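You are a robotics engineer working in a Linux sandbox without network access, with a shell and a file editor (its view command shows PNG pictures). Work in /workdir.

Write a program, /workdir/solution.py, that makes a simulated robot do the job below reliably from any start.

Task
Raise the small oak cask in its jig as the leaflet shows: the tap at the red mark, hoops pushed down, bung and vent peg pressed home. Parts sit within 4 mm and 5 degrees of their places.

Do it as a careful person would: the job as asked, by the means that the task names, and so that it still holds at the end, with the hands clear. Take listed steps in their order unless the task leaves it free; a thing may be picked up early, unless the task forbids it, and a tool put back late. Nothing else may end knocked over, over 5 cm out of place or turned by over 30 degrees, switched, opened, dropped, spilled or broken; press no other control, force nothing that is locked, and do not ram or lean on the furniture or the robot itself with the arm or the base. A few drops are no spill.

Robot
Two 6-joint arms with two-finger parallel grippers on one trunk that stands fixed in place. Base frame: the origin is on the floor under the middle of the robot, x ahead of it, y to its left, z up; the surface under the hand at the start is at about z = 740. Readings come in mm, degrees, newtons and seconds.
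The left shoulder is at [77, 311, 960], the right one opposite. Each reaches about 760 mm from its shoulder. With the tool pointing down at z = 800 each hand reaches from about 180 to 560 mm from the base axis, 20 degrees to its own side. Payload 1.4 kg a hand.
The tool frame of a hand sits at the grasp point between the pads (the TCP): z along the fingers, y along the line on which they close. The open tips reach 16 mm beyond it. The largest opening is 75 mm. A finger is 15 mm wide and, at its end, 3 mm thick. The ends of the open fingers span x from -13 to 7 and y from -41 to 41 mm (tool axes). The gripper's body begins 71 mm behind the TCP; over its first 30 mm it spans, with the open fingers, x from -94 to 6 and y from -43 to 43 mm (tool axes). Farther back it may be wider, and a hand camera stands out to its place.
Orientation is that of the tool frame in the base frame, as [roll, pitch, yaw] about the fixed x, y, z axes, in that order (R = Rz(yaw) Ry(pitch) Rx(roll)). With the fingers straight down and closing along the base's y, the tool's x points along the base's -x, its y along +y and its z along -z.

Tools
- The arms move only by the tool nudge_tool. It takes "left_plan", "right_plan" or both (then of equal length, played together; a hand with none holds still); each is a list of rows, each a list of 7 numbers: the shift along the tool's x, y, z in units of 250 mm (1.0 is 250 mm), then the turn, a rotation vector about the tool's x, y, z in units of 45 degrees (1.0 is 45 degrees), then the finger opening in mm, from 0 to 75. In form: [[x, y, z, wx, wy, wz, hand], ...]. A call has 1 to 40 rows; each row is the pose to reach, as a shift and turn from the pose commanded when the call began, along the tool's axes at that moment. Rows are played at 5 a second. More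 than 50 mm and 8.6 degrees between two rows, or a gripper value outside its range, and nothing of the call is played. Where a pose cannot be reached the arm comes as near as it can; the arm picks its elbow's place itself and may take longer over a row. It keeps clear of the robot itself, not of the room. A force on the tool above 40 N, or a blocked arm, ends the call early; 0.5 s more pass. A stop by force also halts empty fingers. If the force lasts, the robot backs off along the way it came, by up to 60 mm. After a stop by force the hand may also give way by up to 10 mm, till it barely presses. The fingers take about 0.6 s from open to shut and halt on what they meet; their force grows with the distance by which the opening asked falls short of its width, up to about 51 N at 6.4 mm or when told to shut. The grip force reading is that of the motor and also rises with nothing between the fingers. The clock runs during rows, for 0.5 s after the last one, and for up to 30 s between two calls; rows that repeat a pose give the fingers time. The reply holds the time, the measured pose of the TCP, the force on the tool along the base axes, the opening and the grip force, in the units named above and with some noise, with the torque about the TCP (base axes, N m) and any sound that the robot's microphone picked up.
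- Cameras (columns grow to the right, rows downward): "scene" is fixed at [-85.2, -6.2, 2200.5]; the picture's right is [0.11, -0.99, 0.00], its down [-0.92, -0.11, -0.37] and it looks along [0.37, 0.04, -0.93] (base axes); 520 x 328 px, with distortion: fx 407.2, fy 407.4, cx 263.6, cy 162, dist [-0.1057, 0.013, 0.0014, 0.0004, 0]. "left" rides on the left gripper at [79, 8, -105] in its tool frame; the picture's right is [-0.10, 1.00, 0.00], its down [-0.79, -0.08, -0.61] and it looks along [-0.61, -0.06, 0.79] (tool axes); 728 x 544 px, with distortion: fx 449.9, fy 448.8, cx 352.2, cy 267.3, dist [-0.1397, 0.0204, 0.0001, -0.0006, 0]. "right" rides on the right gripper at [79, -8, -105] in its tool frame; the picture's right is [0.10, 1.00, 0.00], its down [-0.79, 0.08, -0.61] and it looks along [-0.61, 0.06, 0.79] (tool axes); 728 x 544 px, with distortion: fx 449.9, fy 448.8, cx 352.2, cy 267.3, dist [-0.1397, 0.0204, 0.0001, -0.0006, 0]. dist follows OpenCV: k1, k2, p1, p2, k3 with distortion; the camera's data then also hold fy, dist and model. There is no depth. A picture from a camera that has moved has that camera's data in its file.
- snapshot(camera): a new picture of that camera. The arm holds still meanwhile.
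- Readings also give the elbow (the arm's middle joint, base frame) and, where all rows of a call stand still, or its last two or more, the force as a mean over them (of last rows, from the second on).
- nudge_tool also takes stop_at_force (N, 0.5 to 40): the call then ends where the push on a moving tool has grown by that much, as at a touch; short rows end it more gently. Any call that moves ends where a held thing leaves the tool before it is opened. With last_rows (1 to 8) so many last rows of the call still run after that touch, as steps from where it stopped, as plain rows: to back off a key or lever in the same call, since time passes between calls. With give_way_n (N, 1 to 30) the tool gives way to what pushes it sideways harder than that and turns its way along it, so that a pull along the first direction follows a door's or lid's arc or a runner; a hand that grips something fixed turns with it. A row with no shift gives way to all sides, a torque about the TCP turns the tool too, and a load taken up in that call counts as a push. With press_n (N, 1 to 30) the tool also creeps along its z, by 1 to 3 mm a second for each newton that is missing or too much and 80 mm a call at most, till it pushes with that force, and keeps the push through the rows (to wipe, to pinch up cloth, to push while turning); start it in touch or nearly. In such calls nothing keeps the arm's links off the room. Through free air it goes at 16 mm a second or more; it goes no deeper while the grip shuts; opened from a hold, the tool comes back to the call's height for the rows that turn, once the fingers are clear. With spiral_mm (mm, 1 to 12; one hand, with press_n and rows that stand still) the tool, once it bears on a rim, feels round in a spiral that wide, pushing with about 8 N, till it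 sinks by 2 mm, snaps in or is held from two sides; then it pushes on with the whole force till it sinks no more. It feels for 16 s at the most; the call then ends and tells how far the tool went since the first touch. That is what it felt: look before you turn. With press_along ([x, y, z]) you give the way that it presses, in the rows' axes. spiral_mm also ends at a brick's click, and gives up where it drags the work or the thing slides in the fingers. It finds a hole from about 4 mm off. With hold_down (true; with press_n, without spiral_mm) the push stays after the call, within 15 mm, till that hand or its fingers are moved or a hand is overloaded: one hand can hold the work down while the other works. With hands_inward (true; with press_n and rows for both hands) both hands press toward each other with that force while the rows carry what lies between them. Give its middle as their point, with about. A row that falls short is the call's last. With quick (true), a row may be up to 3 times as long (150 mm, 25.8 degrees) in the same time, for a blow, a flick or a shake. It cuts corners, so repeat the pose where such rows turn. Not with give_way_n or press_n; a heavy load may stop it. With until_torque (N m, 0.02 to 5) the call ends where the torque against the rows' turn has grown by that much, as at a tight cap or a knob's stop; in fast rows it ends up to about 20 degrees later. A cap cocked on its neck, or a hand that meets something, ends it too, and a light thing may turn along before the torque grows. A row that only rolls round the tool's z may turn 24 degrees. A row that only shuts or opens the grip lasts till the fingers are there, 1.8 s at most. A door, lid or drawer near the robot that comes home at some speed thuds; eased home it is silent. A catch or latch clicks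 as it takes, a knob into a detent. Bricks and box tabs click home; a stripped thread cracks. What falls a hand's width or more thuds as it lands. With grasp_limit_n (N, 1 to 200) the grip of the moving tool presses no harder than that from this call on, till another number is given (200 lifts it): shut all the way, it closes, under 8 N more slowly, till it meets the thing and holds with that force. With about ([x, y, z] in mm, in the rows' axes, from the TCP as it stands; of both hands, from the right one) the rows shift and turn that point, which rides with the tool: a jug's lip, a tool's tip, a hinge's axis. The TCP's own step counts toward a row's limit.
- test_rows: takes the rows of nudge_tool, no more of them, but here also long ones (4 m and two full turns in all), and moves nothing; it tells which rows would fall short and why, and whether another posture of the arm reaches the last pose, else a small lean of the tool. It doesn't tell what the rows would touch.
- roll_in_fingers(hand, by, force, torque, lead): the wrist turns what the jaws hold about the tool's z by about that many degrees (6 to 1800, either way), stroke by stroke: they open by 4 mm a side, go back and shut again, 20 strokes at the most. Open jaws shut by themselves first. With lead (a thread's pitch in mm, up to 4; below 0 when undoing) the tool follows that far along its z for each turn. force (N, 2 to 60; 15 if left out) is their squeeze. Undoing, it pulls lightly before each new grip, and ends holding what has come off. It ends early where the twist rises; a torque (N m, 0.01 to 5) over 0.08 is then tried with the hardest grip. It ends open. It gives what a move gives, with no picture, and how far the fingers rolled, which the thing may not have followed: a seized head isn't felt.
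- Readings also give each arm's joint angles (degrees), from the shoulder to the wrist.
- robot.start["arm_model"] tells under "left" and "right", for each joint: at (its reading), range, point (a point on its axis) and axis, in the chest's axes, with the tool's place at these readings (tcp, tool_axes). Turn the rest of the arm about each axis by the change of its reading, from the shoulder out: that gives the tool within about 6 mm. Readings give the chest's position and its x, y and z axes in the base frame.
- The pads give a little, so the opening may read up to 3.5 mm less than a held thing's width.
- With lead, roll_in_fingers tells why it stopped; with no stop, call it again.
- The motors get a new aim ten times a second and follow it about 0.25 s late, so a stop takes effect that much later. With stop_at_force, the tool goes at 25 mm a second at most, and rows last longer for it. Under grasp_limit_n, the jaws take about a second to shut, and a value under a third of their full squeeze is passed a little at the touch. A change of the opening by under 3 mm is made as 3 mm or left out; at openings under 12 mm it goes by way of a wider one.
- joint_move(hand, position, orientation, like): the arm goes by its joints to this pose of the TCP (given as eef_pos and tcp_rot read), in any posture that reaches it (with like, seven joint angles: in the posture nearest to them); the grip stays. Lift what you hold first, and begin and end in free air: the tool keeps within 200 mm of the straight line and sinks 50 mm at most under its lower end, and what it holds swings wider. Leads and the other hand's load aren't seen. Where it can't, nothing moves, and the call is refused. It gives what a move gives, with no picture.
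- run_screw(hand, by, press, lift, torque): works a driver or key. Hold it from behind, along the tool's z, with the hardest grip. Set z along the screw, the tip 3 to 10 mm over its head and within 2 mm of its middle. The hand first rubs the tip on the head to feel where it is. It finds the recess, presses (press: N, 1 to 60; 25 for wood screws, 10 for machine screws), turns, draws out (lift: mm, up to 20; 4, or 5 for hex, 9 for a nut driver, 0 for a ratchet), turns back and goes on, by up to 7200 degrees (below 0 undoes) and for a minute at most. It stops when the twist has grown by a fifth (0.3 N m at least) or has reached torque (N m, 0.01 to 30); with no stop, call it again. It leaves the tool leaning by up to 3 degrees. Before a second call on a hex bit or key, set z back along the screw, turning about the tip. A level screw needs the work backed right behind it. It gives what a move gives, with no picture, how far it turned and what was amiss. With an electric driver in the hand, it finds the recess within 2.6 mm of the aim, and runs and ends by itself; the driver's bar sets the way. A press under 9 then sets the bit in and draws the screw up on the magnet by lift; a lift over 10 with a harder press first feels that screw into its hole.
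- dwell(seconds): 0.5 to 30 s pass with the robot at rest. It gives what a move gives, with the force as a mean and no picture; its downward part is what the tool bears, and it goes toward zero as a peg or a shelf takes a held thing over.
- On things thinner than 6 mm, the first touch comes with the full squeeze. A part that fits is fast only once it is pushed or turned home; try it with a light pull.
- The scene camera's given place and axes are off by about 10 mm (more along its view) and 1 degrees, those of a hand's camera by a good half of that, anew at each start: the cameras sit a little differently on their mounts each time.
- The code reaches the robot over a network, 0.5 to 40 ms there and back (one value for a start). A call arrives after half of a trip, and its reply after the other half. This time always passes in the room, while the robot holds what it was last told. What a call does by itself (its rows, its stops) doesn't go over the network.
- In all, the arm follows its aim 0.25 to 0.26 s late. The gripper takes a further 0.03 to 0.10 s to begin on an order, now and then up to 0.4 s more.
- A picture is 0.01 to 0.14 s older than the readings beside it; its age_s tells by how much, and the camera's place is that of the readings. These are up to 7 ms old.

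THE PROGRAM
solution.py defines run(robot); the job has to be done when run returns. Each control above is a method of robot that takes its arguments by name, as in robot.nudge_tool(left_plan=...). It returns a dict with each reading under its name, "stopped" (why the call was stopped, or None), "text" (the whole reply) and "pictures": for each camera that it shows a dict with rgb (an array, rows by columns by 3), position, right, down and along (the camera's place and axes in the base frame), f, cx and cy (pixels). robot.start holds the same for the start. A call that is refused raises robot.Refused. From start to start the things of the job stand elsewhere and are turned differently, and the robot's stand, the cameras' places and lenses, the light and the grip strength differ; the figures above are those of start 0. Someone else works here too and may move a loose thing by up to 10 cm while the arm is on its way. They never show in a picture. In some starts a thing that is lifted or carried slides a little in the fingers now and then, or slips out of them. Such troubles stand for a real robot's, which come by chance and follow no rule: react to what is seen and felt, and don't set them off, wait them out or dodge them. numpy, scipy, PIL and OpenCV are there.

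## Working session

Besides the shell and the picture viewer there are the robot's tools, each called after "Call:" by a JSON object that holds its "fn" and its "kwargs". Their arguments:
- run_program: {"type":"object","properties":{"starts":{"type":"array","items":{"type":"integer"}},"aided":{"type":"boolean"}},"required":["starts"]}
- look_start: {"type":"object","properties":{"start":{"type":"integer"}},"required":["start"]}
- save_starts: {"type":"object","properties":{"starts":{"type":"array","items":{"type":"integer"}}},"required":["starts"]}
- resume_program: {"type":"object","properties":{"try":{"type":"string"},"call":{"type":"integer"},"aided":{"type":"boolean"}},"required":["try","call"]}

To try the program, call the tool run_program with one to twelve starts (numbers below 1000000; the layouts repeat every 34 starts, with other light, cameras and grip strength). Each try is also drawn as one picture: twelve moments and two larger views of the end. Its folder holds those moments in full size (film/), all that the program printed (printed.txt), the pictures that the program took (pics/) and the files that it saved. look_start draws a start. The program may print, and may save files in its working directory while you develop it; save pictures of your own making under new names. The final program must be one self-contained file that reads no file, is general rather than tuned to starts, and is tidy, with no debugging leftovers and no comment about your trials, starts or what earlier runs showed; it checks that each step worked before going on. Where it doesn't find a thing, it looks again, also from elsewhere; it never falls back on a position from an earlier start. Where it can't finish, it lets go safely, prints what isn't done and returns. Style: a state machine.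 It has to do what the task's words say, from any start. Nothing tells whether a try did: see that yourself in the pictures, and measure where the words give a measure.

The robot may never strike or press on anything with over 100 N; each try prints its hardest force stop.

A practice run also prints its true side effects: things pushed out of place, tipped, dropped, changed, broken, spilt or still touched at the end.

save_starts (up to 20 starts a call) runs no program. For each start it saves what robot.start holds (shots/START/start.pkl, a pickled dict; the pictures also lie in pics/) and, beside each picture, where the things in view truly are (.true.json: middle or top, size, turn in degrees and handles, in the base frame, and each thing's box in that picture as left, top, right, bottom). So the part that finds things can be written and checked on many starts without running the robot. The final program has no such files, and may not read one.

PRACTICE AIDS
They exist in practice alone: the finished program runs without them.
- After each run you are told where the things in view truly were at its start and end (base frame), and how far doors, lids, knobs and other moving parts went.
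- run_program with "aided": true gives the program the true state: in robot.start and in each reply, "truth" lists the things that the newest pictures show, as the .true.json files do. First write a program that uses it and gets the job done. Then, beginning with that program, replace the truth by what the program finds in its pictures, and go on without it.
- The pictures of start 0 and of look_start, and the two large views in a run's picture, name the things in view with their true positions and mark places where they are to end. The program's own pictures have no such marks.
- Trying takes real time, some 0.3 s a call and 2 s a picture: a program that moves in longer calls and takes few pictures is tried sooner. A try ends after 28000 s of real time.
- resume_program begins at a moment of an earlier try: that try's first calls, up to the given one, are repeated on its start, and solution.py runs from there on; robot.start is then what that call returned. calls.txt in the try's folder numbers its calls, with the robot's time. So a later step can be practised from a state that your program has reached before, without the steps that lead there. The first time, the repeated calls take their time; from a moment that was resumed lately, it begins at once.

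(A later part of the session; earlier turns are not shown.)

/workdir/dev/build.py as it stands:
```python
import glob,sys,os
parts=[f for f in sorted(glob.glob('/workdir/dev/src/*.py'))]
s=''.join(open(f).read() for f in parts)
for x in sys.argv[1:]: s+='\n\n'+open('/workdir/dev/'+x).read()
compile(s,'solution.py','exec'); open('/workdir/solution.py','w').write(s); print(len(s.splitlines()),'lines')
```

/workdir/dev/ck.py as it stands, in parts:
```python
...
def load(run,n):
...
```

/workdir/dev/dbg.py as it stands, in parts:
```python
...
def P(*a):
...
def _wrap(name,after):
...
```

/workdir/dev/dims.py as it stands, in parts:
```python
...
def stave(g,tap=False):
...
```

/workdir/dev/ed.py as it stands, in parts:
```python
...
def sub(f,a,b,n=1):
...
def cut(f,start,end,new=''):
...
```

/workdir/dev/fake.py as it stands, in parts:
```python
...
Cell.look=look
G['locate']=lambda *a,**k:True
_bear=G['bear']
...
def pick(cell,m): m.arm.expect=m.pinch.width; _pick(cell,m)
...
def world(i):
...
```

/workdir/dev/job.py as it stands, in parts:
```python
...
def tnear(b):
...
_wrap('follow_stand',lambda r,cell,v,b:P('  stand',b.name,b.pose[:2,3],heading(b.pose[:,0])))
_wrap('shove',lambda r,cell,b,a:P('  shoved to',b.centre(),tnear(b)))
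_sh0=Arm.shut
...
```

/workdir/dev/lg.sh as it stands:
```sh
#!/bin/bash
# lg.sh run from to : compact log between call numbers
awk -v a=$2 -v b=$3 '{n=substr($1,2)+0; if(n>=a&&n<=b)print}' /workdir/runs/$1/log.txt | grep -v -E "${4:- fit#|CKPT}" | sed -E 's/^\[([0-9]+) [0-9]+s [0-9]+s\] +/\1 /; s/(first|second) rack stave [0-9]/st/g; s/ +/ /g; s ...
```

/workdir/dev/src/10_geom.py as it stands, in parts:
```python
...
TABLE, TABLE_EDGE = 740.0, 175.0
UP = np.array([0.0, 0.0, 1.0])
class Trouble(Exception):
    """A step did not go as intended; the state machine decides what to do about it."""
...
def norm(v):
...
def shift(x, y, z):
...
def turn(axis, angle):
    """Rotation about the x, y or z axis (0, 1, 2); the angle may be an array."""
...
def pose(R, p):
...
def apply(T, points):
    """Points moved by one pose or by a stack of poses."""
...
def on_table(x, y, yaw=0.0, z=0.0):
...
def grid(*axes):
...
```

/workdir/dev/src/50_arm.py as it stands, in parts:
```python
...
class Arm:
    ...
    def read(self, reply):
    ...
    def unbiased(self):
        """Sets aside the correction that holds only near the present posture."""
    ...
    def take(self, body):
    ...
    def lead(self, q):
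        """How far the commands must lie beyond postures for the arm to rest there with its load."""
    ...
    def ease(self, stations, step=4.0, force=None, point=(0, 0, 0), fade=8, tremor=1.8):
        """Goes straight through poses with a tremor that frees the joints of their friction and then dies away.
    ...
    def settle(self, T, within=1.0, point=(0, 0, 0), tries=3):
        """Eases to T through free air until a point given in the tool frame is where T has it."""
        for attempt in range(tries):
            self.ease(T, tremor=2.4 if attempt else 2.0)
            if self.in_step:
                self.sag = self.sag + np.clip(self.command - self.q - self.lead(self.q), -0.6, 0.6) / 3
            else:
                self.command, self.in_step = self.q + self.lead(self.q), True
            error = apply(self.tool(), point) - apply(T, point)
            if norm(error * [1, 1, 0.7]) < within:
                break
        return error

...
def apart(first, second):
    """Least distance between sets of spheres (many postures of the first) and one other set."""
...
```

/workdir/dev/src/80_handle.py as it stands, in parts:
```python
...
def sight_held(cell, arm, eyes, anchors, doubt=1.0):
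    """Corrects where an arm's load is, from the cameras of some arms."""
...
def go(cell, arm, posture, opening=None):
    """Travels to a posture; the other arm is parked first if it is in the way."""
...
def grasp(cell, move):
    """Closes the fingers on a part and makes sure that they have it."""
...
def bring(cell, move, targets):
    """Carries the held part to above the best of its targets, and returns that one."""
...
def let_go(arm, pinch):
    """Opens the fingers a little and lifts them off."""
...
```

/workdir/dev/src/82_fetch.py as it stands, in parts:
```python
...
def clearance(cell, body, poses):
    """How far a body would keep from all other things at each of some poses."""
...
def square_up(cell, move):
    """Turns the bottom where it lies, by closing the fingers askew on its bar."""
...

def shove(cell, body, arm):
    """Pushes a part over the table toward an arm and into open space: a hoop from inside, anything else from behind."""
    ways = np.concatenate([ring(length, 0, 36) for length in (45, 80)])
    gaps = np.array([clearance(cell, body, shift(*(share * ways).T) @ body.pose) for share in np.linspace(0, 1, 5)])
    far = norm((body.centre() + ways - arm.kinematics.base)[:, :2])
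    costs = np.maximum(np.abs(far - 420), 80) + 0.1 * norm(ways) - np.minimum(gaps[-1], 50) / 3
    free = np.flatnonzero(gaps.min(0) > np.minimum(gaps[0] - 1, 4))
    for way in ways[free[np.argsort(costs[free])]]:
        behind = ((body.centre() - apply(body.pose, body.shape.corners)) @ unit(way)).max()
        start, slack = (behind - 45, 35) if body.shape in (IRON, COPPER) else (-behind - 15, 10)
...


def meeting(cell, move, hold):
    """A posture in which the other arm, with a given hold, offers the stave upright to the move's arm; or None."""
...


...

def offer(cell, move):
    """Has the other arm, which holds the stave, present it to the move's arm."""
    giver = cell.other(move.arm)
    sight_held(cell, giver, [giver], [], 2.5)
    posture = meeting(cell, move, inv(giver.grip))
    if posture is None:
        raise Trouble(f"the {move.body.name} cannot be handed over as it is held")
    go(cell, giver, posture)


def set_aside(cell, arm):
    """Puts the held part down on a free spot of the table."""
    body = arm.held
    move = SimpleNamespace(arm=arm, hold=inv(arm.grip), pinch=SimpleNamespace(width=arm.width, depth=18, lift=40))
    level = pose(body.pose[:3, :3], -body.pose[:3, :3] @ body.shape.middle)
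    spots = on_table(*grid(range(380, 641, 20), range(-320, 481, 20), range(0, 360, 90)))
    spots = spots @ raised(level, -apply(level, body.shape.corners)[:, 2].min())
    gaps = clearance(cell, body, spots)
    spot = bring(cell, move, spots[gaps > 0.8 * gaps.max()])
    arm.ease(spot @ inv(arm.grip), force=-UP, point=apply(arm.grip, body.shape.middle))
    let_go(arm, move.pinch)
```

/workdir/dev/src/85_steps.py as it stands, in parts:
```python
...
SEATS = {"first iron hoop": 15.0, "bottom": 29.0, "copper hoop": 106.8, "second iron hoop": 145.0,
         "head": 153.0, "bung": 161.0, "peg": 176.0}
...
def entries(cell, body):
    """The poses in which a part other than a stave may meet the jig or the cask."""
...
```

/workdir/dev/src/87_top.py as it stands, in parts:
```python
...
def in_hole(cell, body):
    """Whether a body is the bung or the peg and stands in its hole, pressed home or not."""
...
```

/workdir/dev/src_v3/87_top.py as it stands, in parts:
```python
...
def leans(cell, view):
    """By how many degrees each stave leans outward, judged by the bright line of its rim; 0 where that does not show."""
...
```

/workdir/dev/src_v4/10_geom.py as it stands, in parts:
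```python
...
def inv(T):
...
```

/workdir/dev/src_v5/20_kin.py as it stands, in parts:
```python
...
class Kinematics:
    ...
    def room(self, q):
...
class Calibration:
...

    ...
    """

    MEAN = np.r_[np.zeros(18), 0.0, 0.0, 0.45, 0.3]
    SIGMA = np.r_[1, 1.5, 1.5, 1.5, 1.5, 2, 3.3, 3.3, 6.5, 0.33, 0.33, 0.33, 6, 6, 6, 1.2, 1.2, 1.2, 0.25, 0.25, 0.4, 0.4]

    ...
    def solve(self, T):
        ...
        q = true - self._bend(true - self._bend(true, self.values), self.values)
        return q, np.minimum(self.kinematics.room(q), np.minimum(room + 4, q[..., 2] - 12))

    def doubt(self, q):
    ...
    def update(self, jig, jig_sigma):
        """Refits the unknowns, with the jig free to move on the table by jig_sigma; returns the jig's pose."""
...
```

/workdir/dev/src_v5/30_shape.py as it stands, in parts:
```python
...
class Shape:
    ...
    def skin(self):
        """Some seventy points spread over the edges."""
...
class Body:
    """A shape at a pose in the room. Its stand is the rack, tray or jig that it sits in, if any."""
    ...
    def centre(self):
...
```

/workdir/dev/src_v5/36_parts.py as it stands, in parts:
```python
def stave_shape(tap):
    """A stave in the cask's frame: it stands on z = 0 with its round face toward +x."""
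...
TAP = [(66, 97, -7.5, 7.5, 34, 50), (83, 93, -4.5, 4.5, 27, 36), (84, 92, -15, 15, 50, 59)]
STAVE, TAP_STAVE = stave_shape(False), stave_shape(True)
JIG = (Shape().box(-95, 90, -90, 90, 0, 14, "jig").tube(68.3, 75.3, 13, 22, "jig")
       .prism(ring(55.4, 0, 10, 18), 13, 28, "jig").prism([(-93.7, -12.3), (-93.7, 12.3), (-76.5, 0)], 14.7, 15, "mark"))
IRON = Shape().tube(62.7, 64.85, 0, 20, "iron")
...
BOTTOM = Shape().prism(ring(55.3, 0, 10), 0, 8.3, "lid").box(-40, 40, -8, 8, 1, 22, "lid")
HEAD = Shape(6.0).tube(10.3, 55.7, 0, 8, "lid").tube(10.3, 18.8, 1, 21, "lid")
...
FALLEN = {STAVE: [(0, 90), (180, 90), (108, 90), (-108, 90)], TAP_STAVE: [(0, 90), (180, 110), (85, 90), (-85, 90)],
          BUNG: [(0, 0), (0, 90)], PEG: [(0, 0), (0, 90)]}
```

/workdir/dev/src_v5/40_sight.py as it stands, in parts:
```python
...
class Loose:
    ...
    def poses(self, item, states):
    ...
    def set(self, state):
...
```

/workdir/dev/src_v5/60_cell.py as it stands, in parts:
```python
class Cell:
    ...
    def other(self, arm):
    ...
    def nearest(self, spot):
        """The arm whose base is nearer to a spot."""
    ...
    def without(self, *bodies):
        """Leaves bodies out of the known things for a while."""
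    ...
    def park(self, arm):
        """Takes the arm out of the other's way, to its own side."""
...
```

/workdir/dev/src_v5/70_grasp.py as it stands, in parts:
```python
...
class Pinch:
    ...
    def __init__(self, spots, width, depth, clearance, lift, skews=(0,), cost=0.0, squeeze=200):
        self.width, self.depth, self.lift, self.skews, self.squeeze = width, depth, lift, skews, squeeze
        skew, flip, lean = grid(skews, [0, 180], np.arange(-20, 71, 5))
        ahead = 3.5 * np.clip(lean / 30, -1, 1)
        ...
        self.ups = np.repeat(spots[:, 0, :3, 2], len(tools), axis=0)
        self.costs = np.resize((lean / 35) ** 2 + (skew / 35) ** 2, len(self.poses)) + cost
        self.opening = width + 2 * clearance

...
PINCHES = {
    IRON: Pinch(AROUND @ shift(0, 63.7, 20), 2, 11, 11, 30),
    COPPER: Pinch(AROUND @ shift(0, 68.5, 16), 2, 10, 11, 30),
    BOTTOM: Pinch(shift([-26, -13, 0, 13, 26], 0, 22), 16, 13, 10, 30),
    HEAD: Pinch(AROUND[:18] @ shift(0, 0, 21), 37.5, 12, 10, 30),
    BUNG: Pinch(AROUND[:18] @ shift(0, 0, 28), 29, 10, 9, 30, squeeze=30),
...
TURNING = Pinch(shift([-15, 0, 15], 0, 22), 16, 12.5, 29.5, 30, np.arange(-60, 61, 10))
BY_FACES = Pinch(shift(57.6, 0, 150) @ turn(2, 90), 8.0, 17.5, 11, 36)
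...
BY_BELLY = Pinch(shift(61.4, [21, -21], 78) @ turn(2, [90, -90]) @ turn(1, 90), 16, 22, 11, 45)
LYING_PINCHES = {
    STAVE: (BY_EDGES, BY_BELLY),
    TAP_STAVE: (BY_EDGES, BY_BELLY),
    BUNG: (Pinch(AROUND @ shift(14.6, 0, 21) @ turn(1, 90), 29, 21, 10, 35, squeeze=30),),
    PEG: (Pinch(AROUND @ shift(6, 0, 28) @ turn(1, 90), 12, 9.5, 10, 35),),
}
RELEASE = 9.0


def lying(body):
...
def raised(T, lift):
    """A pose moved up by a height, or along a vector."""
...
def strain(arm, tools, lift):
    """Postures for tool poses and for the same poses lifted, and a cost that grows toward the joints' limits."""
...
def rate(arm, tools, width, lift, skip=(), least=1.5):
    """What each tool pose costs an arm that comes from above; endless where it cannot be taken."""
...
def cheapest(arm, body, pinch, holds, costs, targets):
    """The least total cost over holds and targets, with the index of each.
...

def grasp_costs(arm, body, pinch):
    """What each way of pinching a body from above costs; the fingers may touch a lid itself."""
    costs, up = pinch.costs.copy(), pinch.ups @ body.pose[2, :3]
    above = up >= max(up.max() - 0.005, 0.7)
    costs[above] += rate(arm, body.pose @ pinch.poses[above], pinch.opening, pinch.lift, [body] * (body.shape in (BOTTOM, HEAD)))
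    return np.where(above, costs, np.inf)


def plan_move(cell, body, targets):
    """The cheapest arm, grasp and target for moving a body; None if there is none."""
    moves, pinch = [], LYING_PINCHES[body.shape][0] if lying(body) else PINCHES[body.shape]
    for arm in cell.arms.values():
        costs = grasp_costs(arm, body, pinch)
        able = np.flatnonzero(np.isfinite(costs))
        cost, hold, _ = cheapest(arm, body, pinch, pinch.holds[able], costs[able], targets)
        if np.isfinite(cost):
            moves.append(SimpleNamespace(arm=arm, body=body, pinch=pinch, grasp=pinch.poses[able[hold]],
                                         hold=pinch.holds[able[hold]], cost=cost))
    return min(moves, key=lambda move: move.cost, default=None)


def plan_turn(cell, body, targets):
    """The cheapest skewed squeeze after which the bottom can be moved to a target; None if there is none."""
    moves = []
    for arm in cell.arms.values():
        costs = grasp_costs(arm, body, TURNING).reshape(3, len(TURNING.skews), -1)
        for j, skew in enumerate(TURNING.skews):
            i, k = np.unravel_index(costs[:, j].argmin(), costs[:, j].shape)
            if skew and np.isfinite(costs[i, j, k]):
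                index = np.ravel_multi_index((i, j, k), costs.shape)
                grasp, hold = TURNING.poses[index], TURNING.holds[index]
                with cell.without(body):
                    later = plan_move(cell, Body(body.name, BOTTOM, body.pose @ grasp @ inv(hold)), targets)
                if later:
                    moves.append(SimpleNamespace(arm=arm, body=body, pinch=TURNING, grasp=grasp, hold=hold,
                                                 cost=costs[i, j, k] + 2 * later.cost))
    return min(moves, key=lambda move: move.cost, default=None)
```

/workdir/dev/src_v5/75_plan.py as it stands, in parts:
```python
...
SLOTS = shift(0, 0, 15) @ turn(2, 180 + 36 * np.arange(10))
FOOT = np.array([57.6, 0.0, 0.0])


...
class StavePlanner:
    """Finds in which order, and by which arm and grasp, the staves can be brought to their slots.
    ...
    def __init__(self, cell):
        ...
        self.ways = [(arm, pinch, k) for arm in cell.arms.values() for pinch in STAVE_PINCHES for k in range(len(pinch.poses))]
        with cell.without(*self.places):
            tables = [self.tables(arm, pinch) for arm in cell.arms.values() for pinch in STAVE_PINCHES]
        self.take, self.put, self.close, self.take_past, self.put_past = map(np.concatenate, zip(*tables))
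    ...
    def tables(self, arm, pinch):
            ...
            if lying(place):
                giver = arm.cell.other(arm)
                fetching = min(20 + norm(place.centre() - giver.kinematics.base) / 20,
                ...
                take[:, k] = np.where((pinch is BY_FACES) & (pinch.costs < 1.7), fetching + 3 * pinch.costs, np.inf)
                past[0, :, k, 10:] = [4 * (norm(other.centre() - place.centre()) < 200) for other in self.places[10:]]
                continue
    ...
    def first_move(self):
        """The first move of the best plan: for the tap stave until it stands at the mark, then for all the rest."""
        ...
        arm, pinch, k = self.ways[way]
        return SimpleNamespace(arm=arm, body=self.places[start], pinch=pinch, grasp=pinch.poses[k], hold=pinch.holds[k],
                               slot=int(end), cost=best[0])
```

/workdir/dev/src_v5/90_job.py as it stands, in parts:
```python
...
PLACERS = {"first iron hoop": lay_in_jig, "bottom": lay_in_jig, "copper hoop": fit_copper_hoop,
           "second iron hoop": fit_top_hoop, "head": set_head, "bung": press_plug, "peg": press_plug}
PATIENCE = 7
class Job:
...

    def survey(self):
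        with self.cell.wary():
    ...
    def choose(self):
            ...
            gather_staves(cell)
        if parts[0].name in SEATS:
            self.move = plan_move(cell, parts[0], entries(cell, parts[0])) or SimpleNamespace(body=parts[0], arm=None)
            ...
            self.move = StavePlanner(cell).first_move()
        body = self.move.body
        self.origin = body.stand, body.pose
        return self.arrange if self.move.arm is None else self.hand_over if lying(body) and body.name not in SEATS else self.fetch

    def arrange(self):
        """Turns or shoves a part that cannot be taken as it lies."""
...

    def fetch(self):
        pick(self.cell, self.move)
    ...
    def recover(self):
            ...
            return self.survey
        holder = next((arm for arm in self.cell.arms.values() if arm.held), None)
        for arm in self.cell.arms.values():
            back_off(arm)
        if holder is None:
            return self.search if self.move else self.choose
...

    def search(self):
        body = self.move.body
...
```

```bash
cd /workdir/dev; ./lg.sh 046_start5 165 232 " fit#|CKPT" 200 | head -70; cat > t32.py <<'E'
from ck import *
log=pickle.load(open('/workdir/runs/046_start5/fits.pkl','rb'))[1]
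for e in log:
    if e[0]=='ease' and 175<e[1]<230 and e[2]=='left': print(e[1],'aim',e[4].round(1),'got-aim',(e[5]-e[4]).round(1),'F',e[-1].round(1))
E
python t32.py
```

```text
165 locate st True
168 locate st True
169 reached st left lean 20 skew 0 err [-0.1 -0.8 -0.3]
170 shut 10.40
173 shut 7.80
175 picked st left w 7.80 q [-7.3 1.2 106.5 60.6 -20.1 109.5]
178 watch from [-199.3 -118.9 153.]
182 locate st True 5 [4.7 1.3 24.3] [0.5 -0.5 0.3]
184 steer [23.8 -6.5 1.7]
186 locate st True 5 [27. -4.6 24.7] [-1.4 -3.1 0.2]
188 steer [47. -10.1 5.8]
190 locate st True 5 [52.8 -8.7 32.5] [-2.2 -7.4 -0.]
192 steer [51.3 -11.5 5.8]
194 locate st True 5 [56. -11.2 31.5] [-2.4 -8. -0.]
195 bear [0. 0. -1.2] -> 5 [39. -3.4 21.9] [-1.1 -5.3 -0.] w 7.80
196 bear [-0.5 0. -1.6] -> 5 [1.5 4.2 14.5] [0.4 -0.1 -0.1] w 8.10
197 bear [0.1 0. -1.] -> 5 [2.9 5.1 6.4] [0.2 -0.3 0.2] w 7.80
198 bear [0.1 0. -1.] -> 5 [2.5 4.2 4.1] [-0.1 -0.4 0.2] w 7.80
199 bear [0.1 0. -1.] -> 5 [3.9 2.9 4.4] [-0.5 -0.7 0.1] w 7.80
199 TROUBLE place 1 Trouble('the left arm cannot follow a straight way')
199 STATE recover
201 watch from [-203.9 -117.3 149.]
205 locate st True 5 [19.7 -4.2 32.6] [0.2 -4.4 -0.5]
207 steer [14.3 -3.1 4.3]
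209 locate st True 5 [20.6 -3.6 31.4] [-0.4 -4.1 0.2]
211 steer [22.1 -3.6 -3.5]
213 locate st True 5 [25.2 -3.3 21.8] [-0.4 -4. 0.4]
215 steer [11.8 -1.9 2.3]
217 locate st True 5 [18.1 -1.5 30.4] [-0.4 -3.6 0.1]
218 bear [0. 0. -1.2] -> 5 [1.3 3.6 16.8] [0.6 -0.7 0.2] w 7.80
219 bear [0. 0. -1.2] -> 5 [1.4 4.8 3.8] [0.8 -0. 0.3] w 7.80
220 bear [0.1 0. -1.] -> 5 [-1.8 3.8 -0.4] [0.3 -0.6 0.2] w 7.80
221 bear [0.1 0. -1.] -> 5 [-1.3 3.6 -0.5] [0.2 -0.8 0.3] w 7.80
222 bear [0. 0. -0.9] -> 5 [0.1 2.4 0.1] [0.5 -1.4 0.3] w 7.80
228 locate st True 5 [0. 2. 0.3] [-0.7 -3. 1.9]
229 DONE st jig ('oak stave', array([11., 7., -0.]), 91.0, 4) 1----4----
229 STATE fetch st right pinch 0 lean 20 from None slot 2
232 locate st True
183 aim [ -12.6   59.7   17.8   95.9   19.9 -103.1] got-aim [ 0.   0.  -1.4 -3.6 -0.3  0. ] F [-2.4  0.2 -1.7]
184 aim [ -12.6   59.7   17.8   95.9   19.9 -103.1] got-aim [-0.2  0.9 -1.7 -3.  -0.1 -0. ] F [ 3.7 -0.7 -0.7]
187 aim [ -12.6   61.2   14.8   97.8   19.7 -102.8] got-aim [ 0.  -0.7  1.4 -5.3 -0.   0.1] F [-4.1 -0.3 -1.8]
188 aim [ -12.6   61.2   14.8   97.8   19.7 -102.8] got-aim [ 0.1  0.8 -1.6 -6.8  0.1  0. ] F [-2.1  0.1 -1.1]
191 aim [ -12.8   62.9   11.3   99.7   19.8 -102.8] got-aim [ 0.1 -0.1 -0.  -9.7 -0.1 -0. ] F [ 1.6 -0.6 -0.5]
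192 aim [ -12.8   62.9   11.3   99.7   19.8 -102.8] got-aim [-0.  -0.3  0.8 -8.9 -0.  -0.1] F [ 1.7  0.3 -1.4]
195 aim [ -12.8   62.1   14.4   97.3   19.7 -102.8] got-aim [ 0.1 -0.5  0.9 -5.7 -0.6  0.1] F [-1.6 -0.1 -0.6]
196 aim [ -13.    58.1   22.1   93.6   19.7 -102.9] got-aim [-0.   0.4  0.1 -0.3 -0.9  0.1] F [ 4.  -0.5  1. ]
197 aim [ -13.    57.6   25.2   91.1   19.7 -102.9] got-aim [ 0.2 -0.1  0.9 -0.9 -0.8  0.1] F [-0.2  0.2 -0.5]
198 aim [ -13.    57.2   27.8   88.8   19.7 -102.9] got-aim [ 0.2 -0.4  0.3 -0.1 -0.5  0. ] F [-4.8  0.4 -1.8]
199 aim [ -13.    57.1   28.5   88.2   19.7 -103. ] got-aim [ 0.3 -0.5  0.1 -0.1 -0.1  0.2] F [0.2 0.5 2.3]
206 aim [ -13.2   59.1   18.9   96.    19.4 -103.5] got-aim [-0.1  0.6  0.6 -2.1  0.   0.2] F [-0.3 -0.1 -1.6]
207 aim [ -13.2   59.1   18.9   96.    19.4 -103.5] got-aim [ 0.  -0.5  0.2 -2.2 -0.   0. ] F [-3.   0.3 -1.4]
210 aim [ -13.1   59.5   18.    96.6   19.5 -103.1] got-aim [ 0.  -0.3 -0.9 -3.7 -0.1 -0. ] F [-3.3  0.2 -2. ]
211 aim [ -13.1   59.5   18.    96.6   19.5 -103.1] got-aim [ 0.1  1.2 -1.2 -3.1 -0.1 -0.1] F [ 3.3 -0.5 -0.8]
214 aim [ -13.    59.6   17.9   96.6   19.6 -102.8] got-aim [ 0.1 -0.9  1.7 -2.8  0.2  0.1] F [-3.1  0.  -0.6]
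215 aim [ -13.    59.6   17.9   96.6   19.6 -102.8] got-aim [ 0.1 -0.9  1.4 -2.6  0.1  0.1] F [-1.2  0.8 -0.5]
218 aim [ -13.    58.5   22.    93.6   19.7 -102.7] got-aim [ 0.   0.1  0.1  0.7 -0.4 -0.2] F [-3.3  0.9 -1. ]
219 aim [ -13.    58.    24.1   92.    19.7 -102.7] got-aim [ 0.1  1.7 -1.3  1.2 -0.5 -0.2] F [ 4.9 -0.9 -0.4]
220 aim [ -13.2   54.9   33.1   86.    19.7 -102.8] got-aim [ 0.3  1.  -1.9  1.9 -0.1  0.1] F [-3.5  0.7 -2.2]
221 aim [ -13.2   54.9   33.1   86.    19.7 -102.8] got-aim [ 0.3  0.6 -1.2  1.2 -0.1  0. ] F [-2.2  0.6 -0.4]
222 aim [ -13.4   54.9   33.3   85.8   19.7 -103.1] got-aim [ 0.2  0.  -0.4  0.6 -0.5 -0.1] F [3.6 0.5 0.8]
223 aim [ -13.2   54.9   32.8   86.4   19.2 -103.2] got-aim [ 0.1  0.2 -0.5  0.6 -0.1  0. ] F [ 0.  -0.3 -0.2]
225 aim [ -13.1   55.8   26.4   92.6   19.3 -103.2] got-aim [-0.1 -0.  -0.2  2.4 -0.2 -0.2] F [ 0.8 -0.6 -0.5]
```

```bash
cd /workdir/runs/046_start5; ls | head -30; sed -n 180,200p calls.txt | cut -c1-260; grep -h "REPLY" ../04*/log.txt | sed -E 's/^\[[^]]*\] //' | cut -c1-220 | sort | uniq -c | sort -rn | head -20
```

```text
calls.txt
ckpt_0061.pkl
ckpt_0088.pkl
ckpt_0101.pkl
ckpt_0128.pkl
ckpt_0162.pkl
ckpt_0229.pkl
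ckpt_0261.pkl
ckpt_0296.pkl
ckpt_0330.pkl
ckpt_0381.pkl
ckpt_0414.pkl
ckpt_0451.pkl
ckpt_0476.pkl
ckpt_0518.pkl
ckpt_0566.pkl
ckpt_0594.pkl
ckpt_0622.pkl
ckpt_0650.pkl
ckpt_0678.pkl
ckpt_0706.pkl
ckpt_0734.pkl
ckpt_0762.pkl
film
film.png
fits.pkl
log.txt
pics
printed.txt
solution.py
180 368.4 s snapshot
181 369.4 s dwell
182 369.4 s snapshot
183 372.6 s nudge_tool
184 375.9 s nudge_tool
185 377.0 s dwell
186 377.0 s snapshot
187 380.4 s nudge_tool
188 383.8 s nudge_tool
189 384.8 s dwell
190 384.8 s snapshot
191 388.9 s nudge_tool
192 393.2 s nudge_tool
193 394.2 s dwell
194 394.2 s snapshot
195 399.3 s nudge_tool
196 403.0 s nudge_tool
197 404.6 s nudge_tool
198 406.1 s nudge_tool
199 407.6 s nudge_tool
200 409.4 s nudge_tool
      5 REPLY nudge_tool None []
      4 REPLY nudge_tool None ['heard: snap']
      3 REPLY nudge_tool stopped in row 7 (left hand): the held thing left the tool; the commanded pose is now the measured one []
      2 REPLY nudge_tool stopped in row 13 (right hand): the arm was blocked; the commanded pose is now the measured one ['heard: snap']
      2 REPLY nudge_tool stopped in row 12 (right hand): the arm was blocked; the commanded pose is now the measured one []
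      2 REPLY nudge_tool stopped in row 12 (right hand): the arm was blocked (hand on something outside); the commanded pose is now the measured one []
      2 REPLY nudge_tool None ['right hand out of reach, approached as far as the arm can: row 1 (row 1: joint 4 at its end (1 is at the shoulder); short by 18.0 mm and 6.0 degrees)']
      1 REPLY nudge_tool stopped in row 9 (left hand): the arm was blocked (hand on something outside); the commanded pose is now the measured one []
      1 REPLY nudge_tool stopped in row 5 (left hand): the held thing left the tool; the commanded pose is now the measured one []
      1 REPLY nudge_tool stopped in row 5 (left hand): the force on the tool passed its limit at 49 N (the readings are from after the stop); the commanded pose is now the measured one []
      1 REPLY nudge_tool stopped in row 5 (left hand): the force on the tool passed its limit at 40 N (the readings are from after the stop); the commanded pose is now the measured one []
      1 REPLY nudge_tool stopped in row 4 (left hand): the held thing left the tool; the commanded pose is now the measured one []
      1 REPLY nudge_tool stopped in row 14 (left hand): the held thing left the tool; the commanded pose is now the measured one []
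      1 REPLY nudge_tool stopped in row 13 (right hand): the arm was blocked; the commanded pose is now the measured one []
      1 REPLY nudge_tool stopped in row 12 (right hand): the arm was blocked; the commanded pose is now the measured one ['heard: snap']
      1 REPLY nudge_tool stopped in row 10 (right hand): the arm was blocked; the commanded pose is now the measured one []
      1 REPLY nudge_tool None ['right hand out of reach, approached as far as the arm can: row 1 (row 1: joint 4 at its end (1 is at the shoulder); short by 37.0 mm and 4.0 degrees)']
      1 REPLY nudge_tool None ['right hand out of reach, approached as far as the arm can: row 1 (row 1: joint 4 at its end (1 is at the shoulder); short by 22.0 mm and 3.0 degrees)']
      1 REPLY nudge_tool None ['right hand out of reach, approached as far as the arm can: row 1 (row 1: joint 4 at its end (1 is at the shoulder); short by 21.0 mm and 7.0 degrees)']
      1 REPLY nudge_tool None ['right hand out of reach, approached as far as the arm can: row 1 (row 1: joint 4 at its end (1 is at the shoulder); short by 10.0 mm and 2.0 degrees)']
```

```bash
cd /workdir/dev; cp -r src src_v6; cat > e1.py <<'E'
from ed import *
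sub('20_kin.py','''        return q, np.minimum(self.kinematics.room(q), np.minimum(room + 4, q[..., 2] - 12))
''','''        return q, np.min([self.kinematics.room(q), room + 4, q[..., 2] - 12, self.MOST_PITCH - q[..., 3]], 0)
''')
sub('20_kin.py','''    MEAN = np.r_[''','''    MOST_PITCH = 95.0
    MEAN = np.r_[''')
sub('50_arm.py','''self.sag = self.sag + np.clip(self.command - self.q - self.lead(self.q), -0.6, 0.6) / 3''','''self.sag = np.clip(self.sag + np.clip(self.command - self.q - self.lead(self.q), -0.6, 0.6) / 3, -1.2, 1.2)''')
sub('70_grasp.py','RELEASE = 9.0\n','''RELEASE = 9.0
AWKWARD = 60.0      # the cost of a grasp for which the part must first be moved
''')
cut('70_grasp.py','def grasp_costs',None,'''def grasp_costs(arm, body, pinch):
    """What each way of pinching a body from above costs; the fingers may touch a lid itself."""
    costs, up = pinch.costs.copy(), pinch.ups @ body.pose[2, :3]
    above = up >= max(up.max() - 0.005, 0.7)
    skip = [body] * (body.shape in (BOTTOM, HEAD))
    costs[above] += np.minimum(rate(arm, body.pose @ pinch.poses[above], pinch.opening, pinch.lift, skip), AWKWARD)
    return np.where(above, costs, np.inf)


class Move:
    """An arm, a body, and one way of pinching it. A stave's move also names its slot, and who lifts it if it lies."""

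    def __init__(self, arm, body, pinch, index, cost):
        self.arm, self.body, self.pinch, self.cost = arm, body, pinch, cost
        self.grasp, self.hold = pinch.poses[index], pinch.holds[index]
        self.slot, self.lifting = None, None


def best_move(moves):
    return min(moves, key=lambda move: move.cost, default=None)


def plan_move(cell, body, targets):
    """The cheapest arm and grasp for moving a body to one of some targets; None if there is none."""
    moves = []
    for arm, pinch in itertools.product(cell.arms.values(), LYING_PINCHES[body.shape] if lying(body) else [PINCHES[body.shape]]):
        costs = grasp_costs(arm, body, pinch)
        able = np.flatnonzero(np.isfinite(costs))
        cost, hold, _ = cheapest(arm, body, pinch, pinch.holds[able], costs[able], targets)
        if np.isfinite(cost):
            moves.append(Move(arm, body, pinch, able[hold], cost))
    return best_move(moves)


def ready(move):
    """Whether there is a move, and its part can be taken as it lies."""
    return move is not None and move.cost < AWKWARD


def plan_turn(cell, body, targets):
    """The cheapest skewed squeeze after which the bottom can be moved to a target; None if there is none."""
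    moves = []
    for arm in cell.arms.values():
        costs = grasp_costs(arm, body, TURNING)
        for skew in set(TURNING.skews) - {0}:
            index = np.where(TURNING.skews == skew, costs, np.inf).argmin()
            move = Move(arm, body, TURNING, index, costs[index])
            with cell.without(body):
                later = plan_move(cell, Body(body.name, BOTTOM, body.pose @ move.grasp @ inv(move.hold)), targets) if ready(move) else None
            if ready(later):
                move.cost += 2 * later.cost
                moves.append(move)
    return best_move(moves)


MEETINGS = on_table(*grid(range(300, 551, 50), range(-150, 251, 50), range(0, 360, 20), range(110, 311, 40))) @ shift(*-FOOT)


def meeting(arm, stave, giving, taking):
    """A free posture in which the other arm holds a stave out upright to an arm; None if there is none.

    Giving and taking are the strains of the two arms at the meeting places.
    """
    cell, giver, cost = arm.cell, arm.cell.other(arm), giving[1] + taking[1]
    order = np.argsort(cost)[:np.isfinite(cost).sum()]
    for k in order[::len(order) // 40 + 1]:
        with giver.unbiased(), arm.unbiased():
            spheres = giver.spheres(giving[0][:1, k], 65), arm.spheres(taking[0][0, k], BY_FACES.opening)
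        load = apply(MEETINGS[k], stave.shape.skin()), 0.0
        if apart(*spheres)[0] > 35 and all(cell.gaps(*each, [stave]) > 25 for each in (*spheres, load)):
            return giving[0][0, k]
    return None


def plan_offers(arm, stave):
    """For some of an arm's grasps by the faces, the other arm's cheapest move that picks a lying stave up for it."""
    giver, offers = arm.cell.other(arm), {}
    wanted = {k: strain(arm, MEETINGS @ BY_FACES.poses[k], BY_FACES.lift) for k in np.flatnonzero(np.isin(BY_FACES.leans, (20, 30, 40, 50)))}
    moves = [Move(giver, stave, pinch, k, cost) for pinch in LYING_PINCHES[stave.shape]
             for k, cost in enumerate(grasp_costs(giver, stave, pinch)) if np.isfinite(cost) and pinch.leans[k] % 10 == 0]
    for move in sorted(moves, key=lambda move: move.cost):
        giving = strain(giver, MEETINGS @ move.hold, 0)
        offers.update({k: move for k in wanted if k not in offers and meeting(arm, stave, giving, wanted[k]) is not None})
    return offers
''')
sub('70_grasp.py','''        self.width, self.depth, self.lift, self.skews, self.squeeze = width, depth, lift, skews, squeeze
''','''        self.width, self.depth, self.lift, self.squeeze = width, depth, lift, squeeze
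''')
sub('70_grasp.py','''        self.costs = np.resize((lean / 35) ** 2 + (skew / 35) ** 2, len(self.poses)) + cost
''','''        self.leans, self.skews = np.tile(lean, len(spots)), np.tile(skew, len(spots))
        self.costs = (self.leans / 35) ** 2 + (self.skews / 35) ** 2 + cost
''')
sub('75_plan.py','FOOT = np.array([57.6, 0.0, 0.0])\n','')
sub('36_parts.py','STAVE, TAP_STAVE = stave_shape(False), stave_shape(True)\n','STAVE, TAP_STAVE = stave_shape(False), stave_shape(True)\nFOOT = np.array([57.6, 0.0, 0.0])\n')
sub('75_plan.py','''        with cell.without(*self.places):
''','''        self.offers = {(arm, place): plan_offers(arm, place) for arm in cell.arms.values() for place in self.places if lying(place)}
        with cell.without(*self.places):
''')
cut('75_plan.py','                giver = arm.cell.other(arm)','                past[0, :, k, 10:]','''                for index, lifting in self.offers[arm, place].items() if pinch is BY_FACES else ():
                    take[index, k] = lifting.cost + pinch.costs[index]
''')
cut('75_plan.py','        return SimpleNamespace(arm=arm, body=self.places[start]',None,'''        move = Move(arm, self.places[start], pinch, k, 0.0)
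        move.slot, move.lifting = int(end), self.offers.get((arm, move.body), {}).get(k)
        return move
''')
cut('82_fetch.py','def meeting',None,'''def offer(cell, move):
    """Has the other arm, which holds the stave, present it to the move's arm."""
    giver = cell.other(move.arm)
    sight_held(cell, giver, [giver], [], 2.5)
    taking = strain(move.arm, MEETINGS @ move.grasp, move.pinch.lift)
    for hold in (inv(giver.grip), move.lifting.hold):
        posture = meeting(move.arm, move.body, strain(giver, MEETINGS @ hold, 0), taking)
        if posture is not None:
            return go(cell, giver, posture)
    raise Trouble(f"the {move.body.name} cannot be handed over as it is held")


def free_spots(cell, body, attitudes):
    """Poses in which a body would rest on the table in one of some attitudes, as far from all else as can be."""
    centred = [pose(T[:3, :3], -T[:3, :3] @ body.shape.middle) for T in attitudes]
    resting = np.array([raised(T, -apply(T, body.shape.corners)[:, 2].min()) for T in centred])
    spots = (on_table(*grid(range(330, 641, 30), range(-330, 511, 30), range(0, 360, 30)))[:, None] @ resting).reshape(-1, 4, 4)
    gaps = clearance(cell, body, spots)
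    return spots[gaps > min(45, 0.8 * gaps.max())]


def lay_down(cell, move, spots):
    """Puts the held part down on the best of some spots."""
    arm = move.arm
    spot = bring(cell, move, spots)
    arm.ease(spot @ inv(arm.grip), force=-UP, point=apply(arm.grip, move.body.shape.middle))
    let_go(arm, move.pinch)


def plan_shift(cell, move):
    """A move that lays a part where another move can take it, and the spots that will do; None if there is none."""
    spots = free_spots(cell, move.body, [move.body.pose])
    costs = rate(move.arm, spots @ move.grasp, move.pinch.opening, move.pinch.lift, [move.body])
    spots = spots[np.argsort(costs)[:min(150, np.isfinite(costs).sum())]]
    shifting = plan_move(cell, move.body, spots) if len(spots) else None
    return (shifting, spots) if ready(shifting) else None


def set_aside(cell, move):
    """Lays the held part on a free spot of the table, so that it cannot fall over if that can be done."""
    body = move.body
    with suppress(Trouble):
        return lay_down(cell, move, free_spots(cell, body, [resting(body.shape, *way) for way in FALLEN.get(body.shape, [(0, 0)])]))
    lay_down(cell, move, free_spots(cell, body, [body.pose]))
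''')
sub('82_fetch.py','''    resting = np.array([raised(T, -apply(T, body.shape.corners)[:, 2].min()) for T in centred])
    spots = (on_table(*grid(range(330, 641, 30), range(-330, 511, 30), range(0, 360, 30)))[:, None] @ resting).reshape(-1, 4, 4)''','''    laid = np.array([raised(T, -apply(T, body.shape.corners)[:, 2].min()) for T in centred])
    spots = (on_table(*grid(range(330, 641, 30), range(-330, 511, 30), range(0, 360, 30)))[:, None] @ laid).reshape(-1, 4, 4)''')
sub('82_fetch.py','''    far = norm((body.centre() + ways - arm.kinematics.base)[:, :2])
    costs = np.maximum(np.abs(far - 420), 80) + 0.1 * norm(ways) - np.minimum(gaps[-1], 50) / 3
''','''    far, aside = norm((body.centre() + ways - arm.kinematics.base)[:, :2]), np.abs(body.centre() + ways)[:, 1]
    costs = np.maximum(np.abs(far - 420), 80) + np.maximum(aside, 430) + 0.1 * norm(ways) - np.minimum(gaps[-1], 50) / 3
''')
E
python e1.py; cat core.py off.py | head -60
```

```text
"""dev: load the source parts into this namespace"""
import glob as _g, os as _o, pickle, sys, time
for _f in sorted(_g.glob('/workdir/dev/src/*.py')):
    if not _o.path.basename(_f).startswith('99'): exec(compile(open(_f).read(),_f,'exec'))
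np.set_printoptions(precision=2,suppress=True,linewidth=220)
sys.path.insert(0,'/workdir/dev')
from sheet import sheet, gam
def overlay(view,bodies,scene,scale=1,crop=None,g=0.7,meas=True):
    im=gam(view.rgb[:,:,::-1],g); im=cv2.resize(im,None,fx=scale,fy=scale,interpolation=cv2.INTER_CUBIC); P=[]
    for b in bodies:
        e=expect(view,b,scene)
        if len(e.points)<2: continue
        measure(e,5); w=shares(e.offset,e.strength,1.2).sum(1); P.append(e.pixels)
        for p,ww,f in zip(e.pixels,w,e.firm):
            c=((0,255,0) if f else (255,200,0)) if ww>0.5 else ((255,0,255) if f else (0,0,255))
            cv2.circle(im,tuple((((p+0.5)*scale-0.5)*16).round().astype(int)),int(12*max(1,scale/2)),c,-1,cv2.LINE_AA,4)
    if crop and P:
        c=(np.concatenate(P).min(0)+np.concatenate(P).max(0))/2*scale
        x0=int(np.clip(c[0]-crop[0]/2,0,max(0,im.shape[1]-crop[0]))); y0=int(np.clip(c[1]-crop[1]/2,0,max(0,im.shape[0]-crop[1])))
        im=im[y0:y0+crop[1],x0:x0+crop[0]]
    return im
from core import *
import glob,os,json,re
SH={k:v for k,v in list(globals().items()) if isinstance(v,Shape)}
def unsh(s):
    if isinstance(s,str): return SH[s]
    o=Shape(); o.planes,o.kinds,o.tubes,o.edges=s[1:5]; o._cover(s[5]); return o
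class Run:
    def __init__(s,name):
        s.dir=glob.glob('/workdir/runs/%s*'%name)[0] if not os.path.isdir('/workdir/runs/'+name) else '/workdir/runs/'+name
        D=pickle.load(open(s.dir+'/fits.pkl','rb')); s.fits,s.log=D[:2]
        s.files=sorted([f for f in glob.glob(s.dir+'/pics/*.png') if not os.path.basename(f).startswith('000')],key=lambda f:int(os.path.basename(f).split('_')[0]))
        s.snaps=[int(l.split()[0]) for l in open(s.dir+'/calls.txt') if 'snapshot' in l]
        ks=[v[0]['k'] for r in s.fits for v in r['views'] if 'k' in v[0]]; s.skip=len(s.files)-1-max(ks) if ks and 'RESUME' in open(s.dir+('/log.txt' if os.path.exists(s.dir+'/log.txt') else '/printed.txt')).read(300) else 0
        if len(D)>2: s.skip=len(s.files)-D[2]
        s.start=int(s.dir.split('start')[-1].split('_')[0])
    def rgb(s,meta):
        n,c=meta['id'].split('_'); n=int(n)
        f=s.dir+'/pics/000_%s.png'%c if n==0 else s.files[meta['k']+s.skip if 'k' in meta else s.snaps.index(n)]
        return cv2.imread(f)[:,:,::-1].copy()
    def view(s,meta,at,hand): 
        v=View(dict(meta,rgb=s.rgb(meta)),at,hand); v.meta=meta; return v
    def survey(s):
        V,jig,cal=s.log[0]; st=pickle.load(open('/workdir/shots/%d/start.pkl'%(s.start%34),'rb')); cell=Cell(SimpleNamespace(start=st))
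        for h,a in cell.arms.items(): a.calibration.values,a.calibration.sightings,a.calibration.mounts=cal[h]
        cell.add('jig',JIG,jig); out=[]
        for meta,at,hand,q,bl in V:
            v=s.view(meta,at,hand); v.q=q; v.fingers=hand_shape(75); v.blockers=[Body(n,unsh(x),p) for n,x,p in bl]; v.cover(cell.own_hand(v)); out.append(v)
        return cell,out
    def show(s,k,scale=1,crop=None,after=True):
        r=s.fits[k]; B=[Body(n,unsh(x),p1 if after else p0) for n,x,p0,p1 in r['B']]; out=[]
        for (meta,at,hand,sc),at1 in zip(r['views'],r['after']):
            v=s.view(meta,at1 if after else at,hand); im=overlay(v,[B[i] for i in r['bodies']],[B[i] for i in sc],scale,crop)
            cv2.putText(im:=np.ascontiguousarray(im),'#%d %s'%(k,meta['id']),(4,34),0,0.55,(0,255,255),1,cv2.LINE_AA); out.append(im)
        return out
def refit(r,k,sig=None,pre=None):
    rec=r.fits[k]; B=[Body(n,unsh(x),p0.copy()) for n,x,p0,p1 in rec['B']]; V=[]; SC={}
    for meta,at,hand,sc in rec['views']:
        v=r.view(meta,at.copy(),hand); V.append(v); SC[v]=[B[i] for i in sc]
    get=lambda key:V[key[1]] if key[0]=='v' else B[key[1]]
```

```bash
cd /workdir/dev; cat > e2.py <<'E'
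from ed import *
sub('70_grasp.py','''    """An arm, a body, and one way of pinching it. A stave's move also names its slot, and who lifts it if it lies."""
''','''    """An arm, a body, and one way of pinching it.

    A stave's move names its slot and, if the stave lies, the other arm's move that lifts it. A move that only
    shifts a part on the table names the spots that will do.
    """
''')
sub('70_grasp.py','self.slot, self.lifting = None, None','self.slot, self.lifting, self.spots = None, None, None')
cut('82_fetch.py','def plan_shift','def set_aside','''def plan_shift(cell, move):
    """A move that lays a part where another move can take it; None if there is none."""
    spots = free_spots(cell, move.body, [move.body.pose])
    costs = rate(move.arm, spots @ move.grasp, move.pinch.opening, move.pinch.lift, [move.body])
    spots = spots[np.argsort(costs)[:min(150, np.isfinite(costs).sum())]]
    shifting = plan_move(cell, move.body, spots) if len(spots) else None
    if not ready(shifting):
        return None
    shifting.spots = spots
    return shifting


''')
sub('82_fetch.py','''    let_go(arm, move.pinch)


def plan_shift''','''    let_go(arm, move.pinch)
    move.body.pose = spot


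def plan_shift''')
sub('82_fetch.py','''def shove(cell, body, arm):
    """Pushes a part over the table toward an arm and into open space: a hoop from inside, anything else from behind."""
''','''def shove(cell, body):
    """Pushes a part over the table toward an arm and into open space: a hoop from inside, anything else from behind."""
    arm = cell.nearest(body.centre())
''')
cut('90_job.py','        if parts[0].name in SEATS:','    def fetch','''        self.move = plan_move(cell, parts[0], entries(cell, parts[0])) if parts[0].name in SEATS else StavePlanner(cell).first_move()
        if self.move is None:
            raise Trouble(f"no arm can put the {parts[0].name} in its place")
        body = self.move.body
        self.origin = body.stand, body.pose
        if not ready(self.move.lifting or self.move):
            return self.arrange
        if in_hole(cell, body):
            return self.press
        return self.hand_over if self.move.lifting else self.fetch

    def arrange(self):
        """Turns, shifts or shoves a part that cannot be taken as it lies."""
        cell, body = self.cell, self.move.body
        self.setbacks += 1
        if self.setbacks > PATIENCE:
            raise Trouble(f"the {body.name} cannot be brought within reach")
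        turning = body.shape is BOTTOM and plan_turn(cell, body, entries(cell, body))
        if turning:
            square_up(cell, turning)
            return self.choose
        shifting = plan_shift(cell, self.move.lifting or self.move)
        if shifting:
            self.move = shifting
            return self.fetch
        if body.centre()[2] < TABLE + 50:
            shove(cell, body)
        return self.search

    def hand_over(self):
        """Has the other arm pick up a lying stave and hold it out upright."""
        if not self.carrying():
            pick(self.cell, self.move.lifting)
        offer(self.cell, self.move)
        return self.fetch

''')
sub('90_job.py','''    def survey(self):''','''    def carrying(self):
        """The move whose arm has the part in its fingers, if any."""
        moves = filter(None, [self.move, self.move and self.move.lifting])
        return next((move for move in moves if move.arm.held), None)

    def survey(self):''')
sub('90_job.py','''        body = self.move.body
        PLACERS''','''        body = self.move.body
        if self.move.spots is not None:
            lay_down(self.cell, self.move, self.move.spots)
            return self.choose
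        PLACERS''')
cut('90_job.py','        holder = next(','    def search','''        carrying = self.carrying()
        if carrying is None:
            return self.search if self.move else self.choose
        if self.setbacks % 3 == 0:
            set_aside(self.cell, carrying)
            return self.search
        return self.place if carrying is self.move else self.hand_over

''')
cut('90_job.py','        for arm in self.cell.arms.values():\n            with suppress(Exception):\n                if arm.held','        undone','''        if self.carrying():
            with suppress(Exception):
                set_aside(self.cell, self.carrying())
''')
s=open('job.py').read()
s=s.replace("_wrap('shove',lambda r,cell,b,a:","_wrap('lay_down',lambda r,cell,m,*a:P('  laid down',m.body.centre(),tnear(m.body)))\n_wrap('shove',lambda r,cell,b:")
open('job.py','w').write(s)
E
python e2.py; cat > t33.py <<'E'
from fake import *
import fake
rng=np.random.default_rng(int(sys.argv[1]))
for trial in range(int(sys.argv[2])):
    i=int(rng.integers(34)); cell=world(i); B=cell.bodies; jig=B['jig']; jig.pose=on_table(490 if jig.pose[0,3]<525 else 540,90)
    B['first iron hoop'].pose=jig.pose@shift(0,0,15); B['bottom'].pose=jig.pose@shift(0,0,29)@turn(2,90); B['bottom'].stand=B['first iron hoop'].stand=jig
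    n=int(rng.integers(0,10))
    for _ in range(n):
        m=StavePlanner(cell).first_move(); m.body.pose=jig.pose@SLOTS[m.slot]; m.body.stand=jig
    m=StavePlanner(cell).first_move(); b=m.body; c=b.centre(); b.stand=None
    while True:
        way=FALLEN[b.shape][rng.choice(4,p=[.4,.4,.1,.1])]
        b.pose=on_table(*(c[:2]+rng.normal(size=2)*90),rng.uniform(0,360))@resting(b.shape,*way)
        if clearance(cell,b,b.pose[None])[0]>3 and b.centre()[0]>230 and -520<b.centre()[1]<640: break
    out=[]; t=time.time(); c=b.centre()
    for step in range(16):
        try: m=StavePlanner(cell).first_move()
        except Trouble as e: out.append('NOPLAN'); break
        if m.lifting:
            L=m.lifting
            if not ready(L):
                s=plan_shift(cell,L)
                if s:
                    k=cheapest(s.arm,b,s.pinch,s.hold[None],np.zeros(1),s.spots)[2]; b.pose=s.spots[k]; out.append('shift'); continue
                out.append('SHOVE'); 
                try: shove(cell,b)
                except Trouble as e: out.append('NOSHOVE'); break
                for a in cell.arms.values(): a.opening=a.width=75; cell.park(a)
                continue
            out.append('%s%s%d=>%s%d>%d(%.1f)'%(L.arm.hand[0],'EB'[L.pinch is BY_BELLY],np.degrees(np.arccos(np.clip(-(b.pose@L.grasp)[2,2],-1,1))).round(),m.arm.hand[0],np.degrees(np.arccos(-m.grasp[2,2])).round(),m.slot,L.cost))
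            b.pose=jig.pose@SLOTS[m.slot]; b.stand=jig; break
        m.body.pose=jig.pose@SLOTS[m.slot]; m.body.stand=jig; out.append('.')
    print(i,n,b.shape is TAP_STAVE,way,c[:2].round(),' '.join(out),round(time.time()-t),flush=True)
E
(timeout 500 python t33.py 1 12 > /tmp/a.txt 2>&1 &  timeout 500 python t33.py 2 12 > /tmp/b.txt 2>&1; wait); cat /tmp/a.txt /tmp/b.txt
```

```text
16 5 False (180, 90) [324. 478.] . . . lE0=>r40>3(0.7) 32
2 0 True (180, 110) [386. -57.] rE30=>l30>8(0.5) 7
Traceback (most recent call last):
  File "/workdir/dev/t33.py", line 26, in <module>
    try: shove(cell,b)
         ~~~~~^^^^^^^^
  File "/workdir/dev/src/82_fetch.py", line 35, in shove
    if poke(cell, body, spot, [0 * way, way + slack * unit(way)], -3 * UP, 13):
       ~~~~^^^^^^^^^^^^^^^^^^^^^^^^^^^^^^^^^^^^^^^^^^^^^^^^^^^^^^^^^^^^^^^^^^^
  File "/workdir/dev/src/80_handle.py", line 232, in poke
    align(cell, cell.look(arm), cell.group(body.stand) or [body], spot, 2.0)
    ~~~~~^^^^^^^^^^^^^^^^^^^^^^^^^^^^^^^^^^^^^^^^^^^^^^^^^^^^^^^^^^^^^^^^^^^
  File "/workdir/dev/src/80_handle.py", line 25, in align
    arm = cell.arms[view.hand]
                    ^^^^^^^^^
AttributeError: 'NoneType' object has no attribute 'hand'
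28 2 False (0, 90) [ 472. -188.] . . . . . . . . . rE10=>l30>2(0.9) 79
27 7 False (0, 90) [384. 390.] lE0=>r50>8(0.7) 7
23 8 False (180, 90) [355. 515.] . lE0=>r50>2(0.7) 16
19 6 False (0, 90) [356. 578.] . . . lE0=>r50>8(0.8) 25
17 6 False (0, 90) [404. 586.] lE10=>r50>8(0.9) 6
17 0 True (180, 110) [260.  55.] rE10=>l20>8(0.7) 6
15 3 False (180, 90) [ 297. -193.] . . . rE0=>l40>6(0.7) 29
33 5 False (0, 90) [ 282. -268.] . . . . . . rE0=>l20>1(0.8) 46
17 1 False (0, 90) [485. 297.] . . . . . . lE0=>r40>9(0.8) 47
8 0 True (0, 90) [ 326. -195.] rE0=>l20>0(0.7) 5
8 6 False (180, 90) [600. 286.] shift . . . . rE10=>l30>9(1.3) 29
21 5 False (180, 90) [338.  59.] lE10=>r50>4(0.8) 6
```

```bash
cd /workdir/dev; echo "G['align']=lambda *a,**k:None" > /tmp/x; sed -i "s/^G\['locate'\]=lambda \*a,\*\*k:True/G['locate']=lambda *a,**k:True\nG['align']=lambda *a,**k:None/" fake.py; (timeout 1500 python t33.py 3 40 > /tmp/a.txt 2>&1 &) ; python build.py dbg.py job.py
```

```text
2845 lines
```

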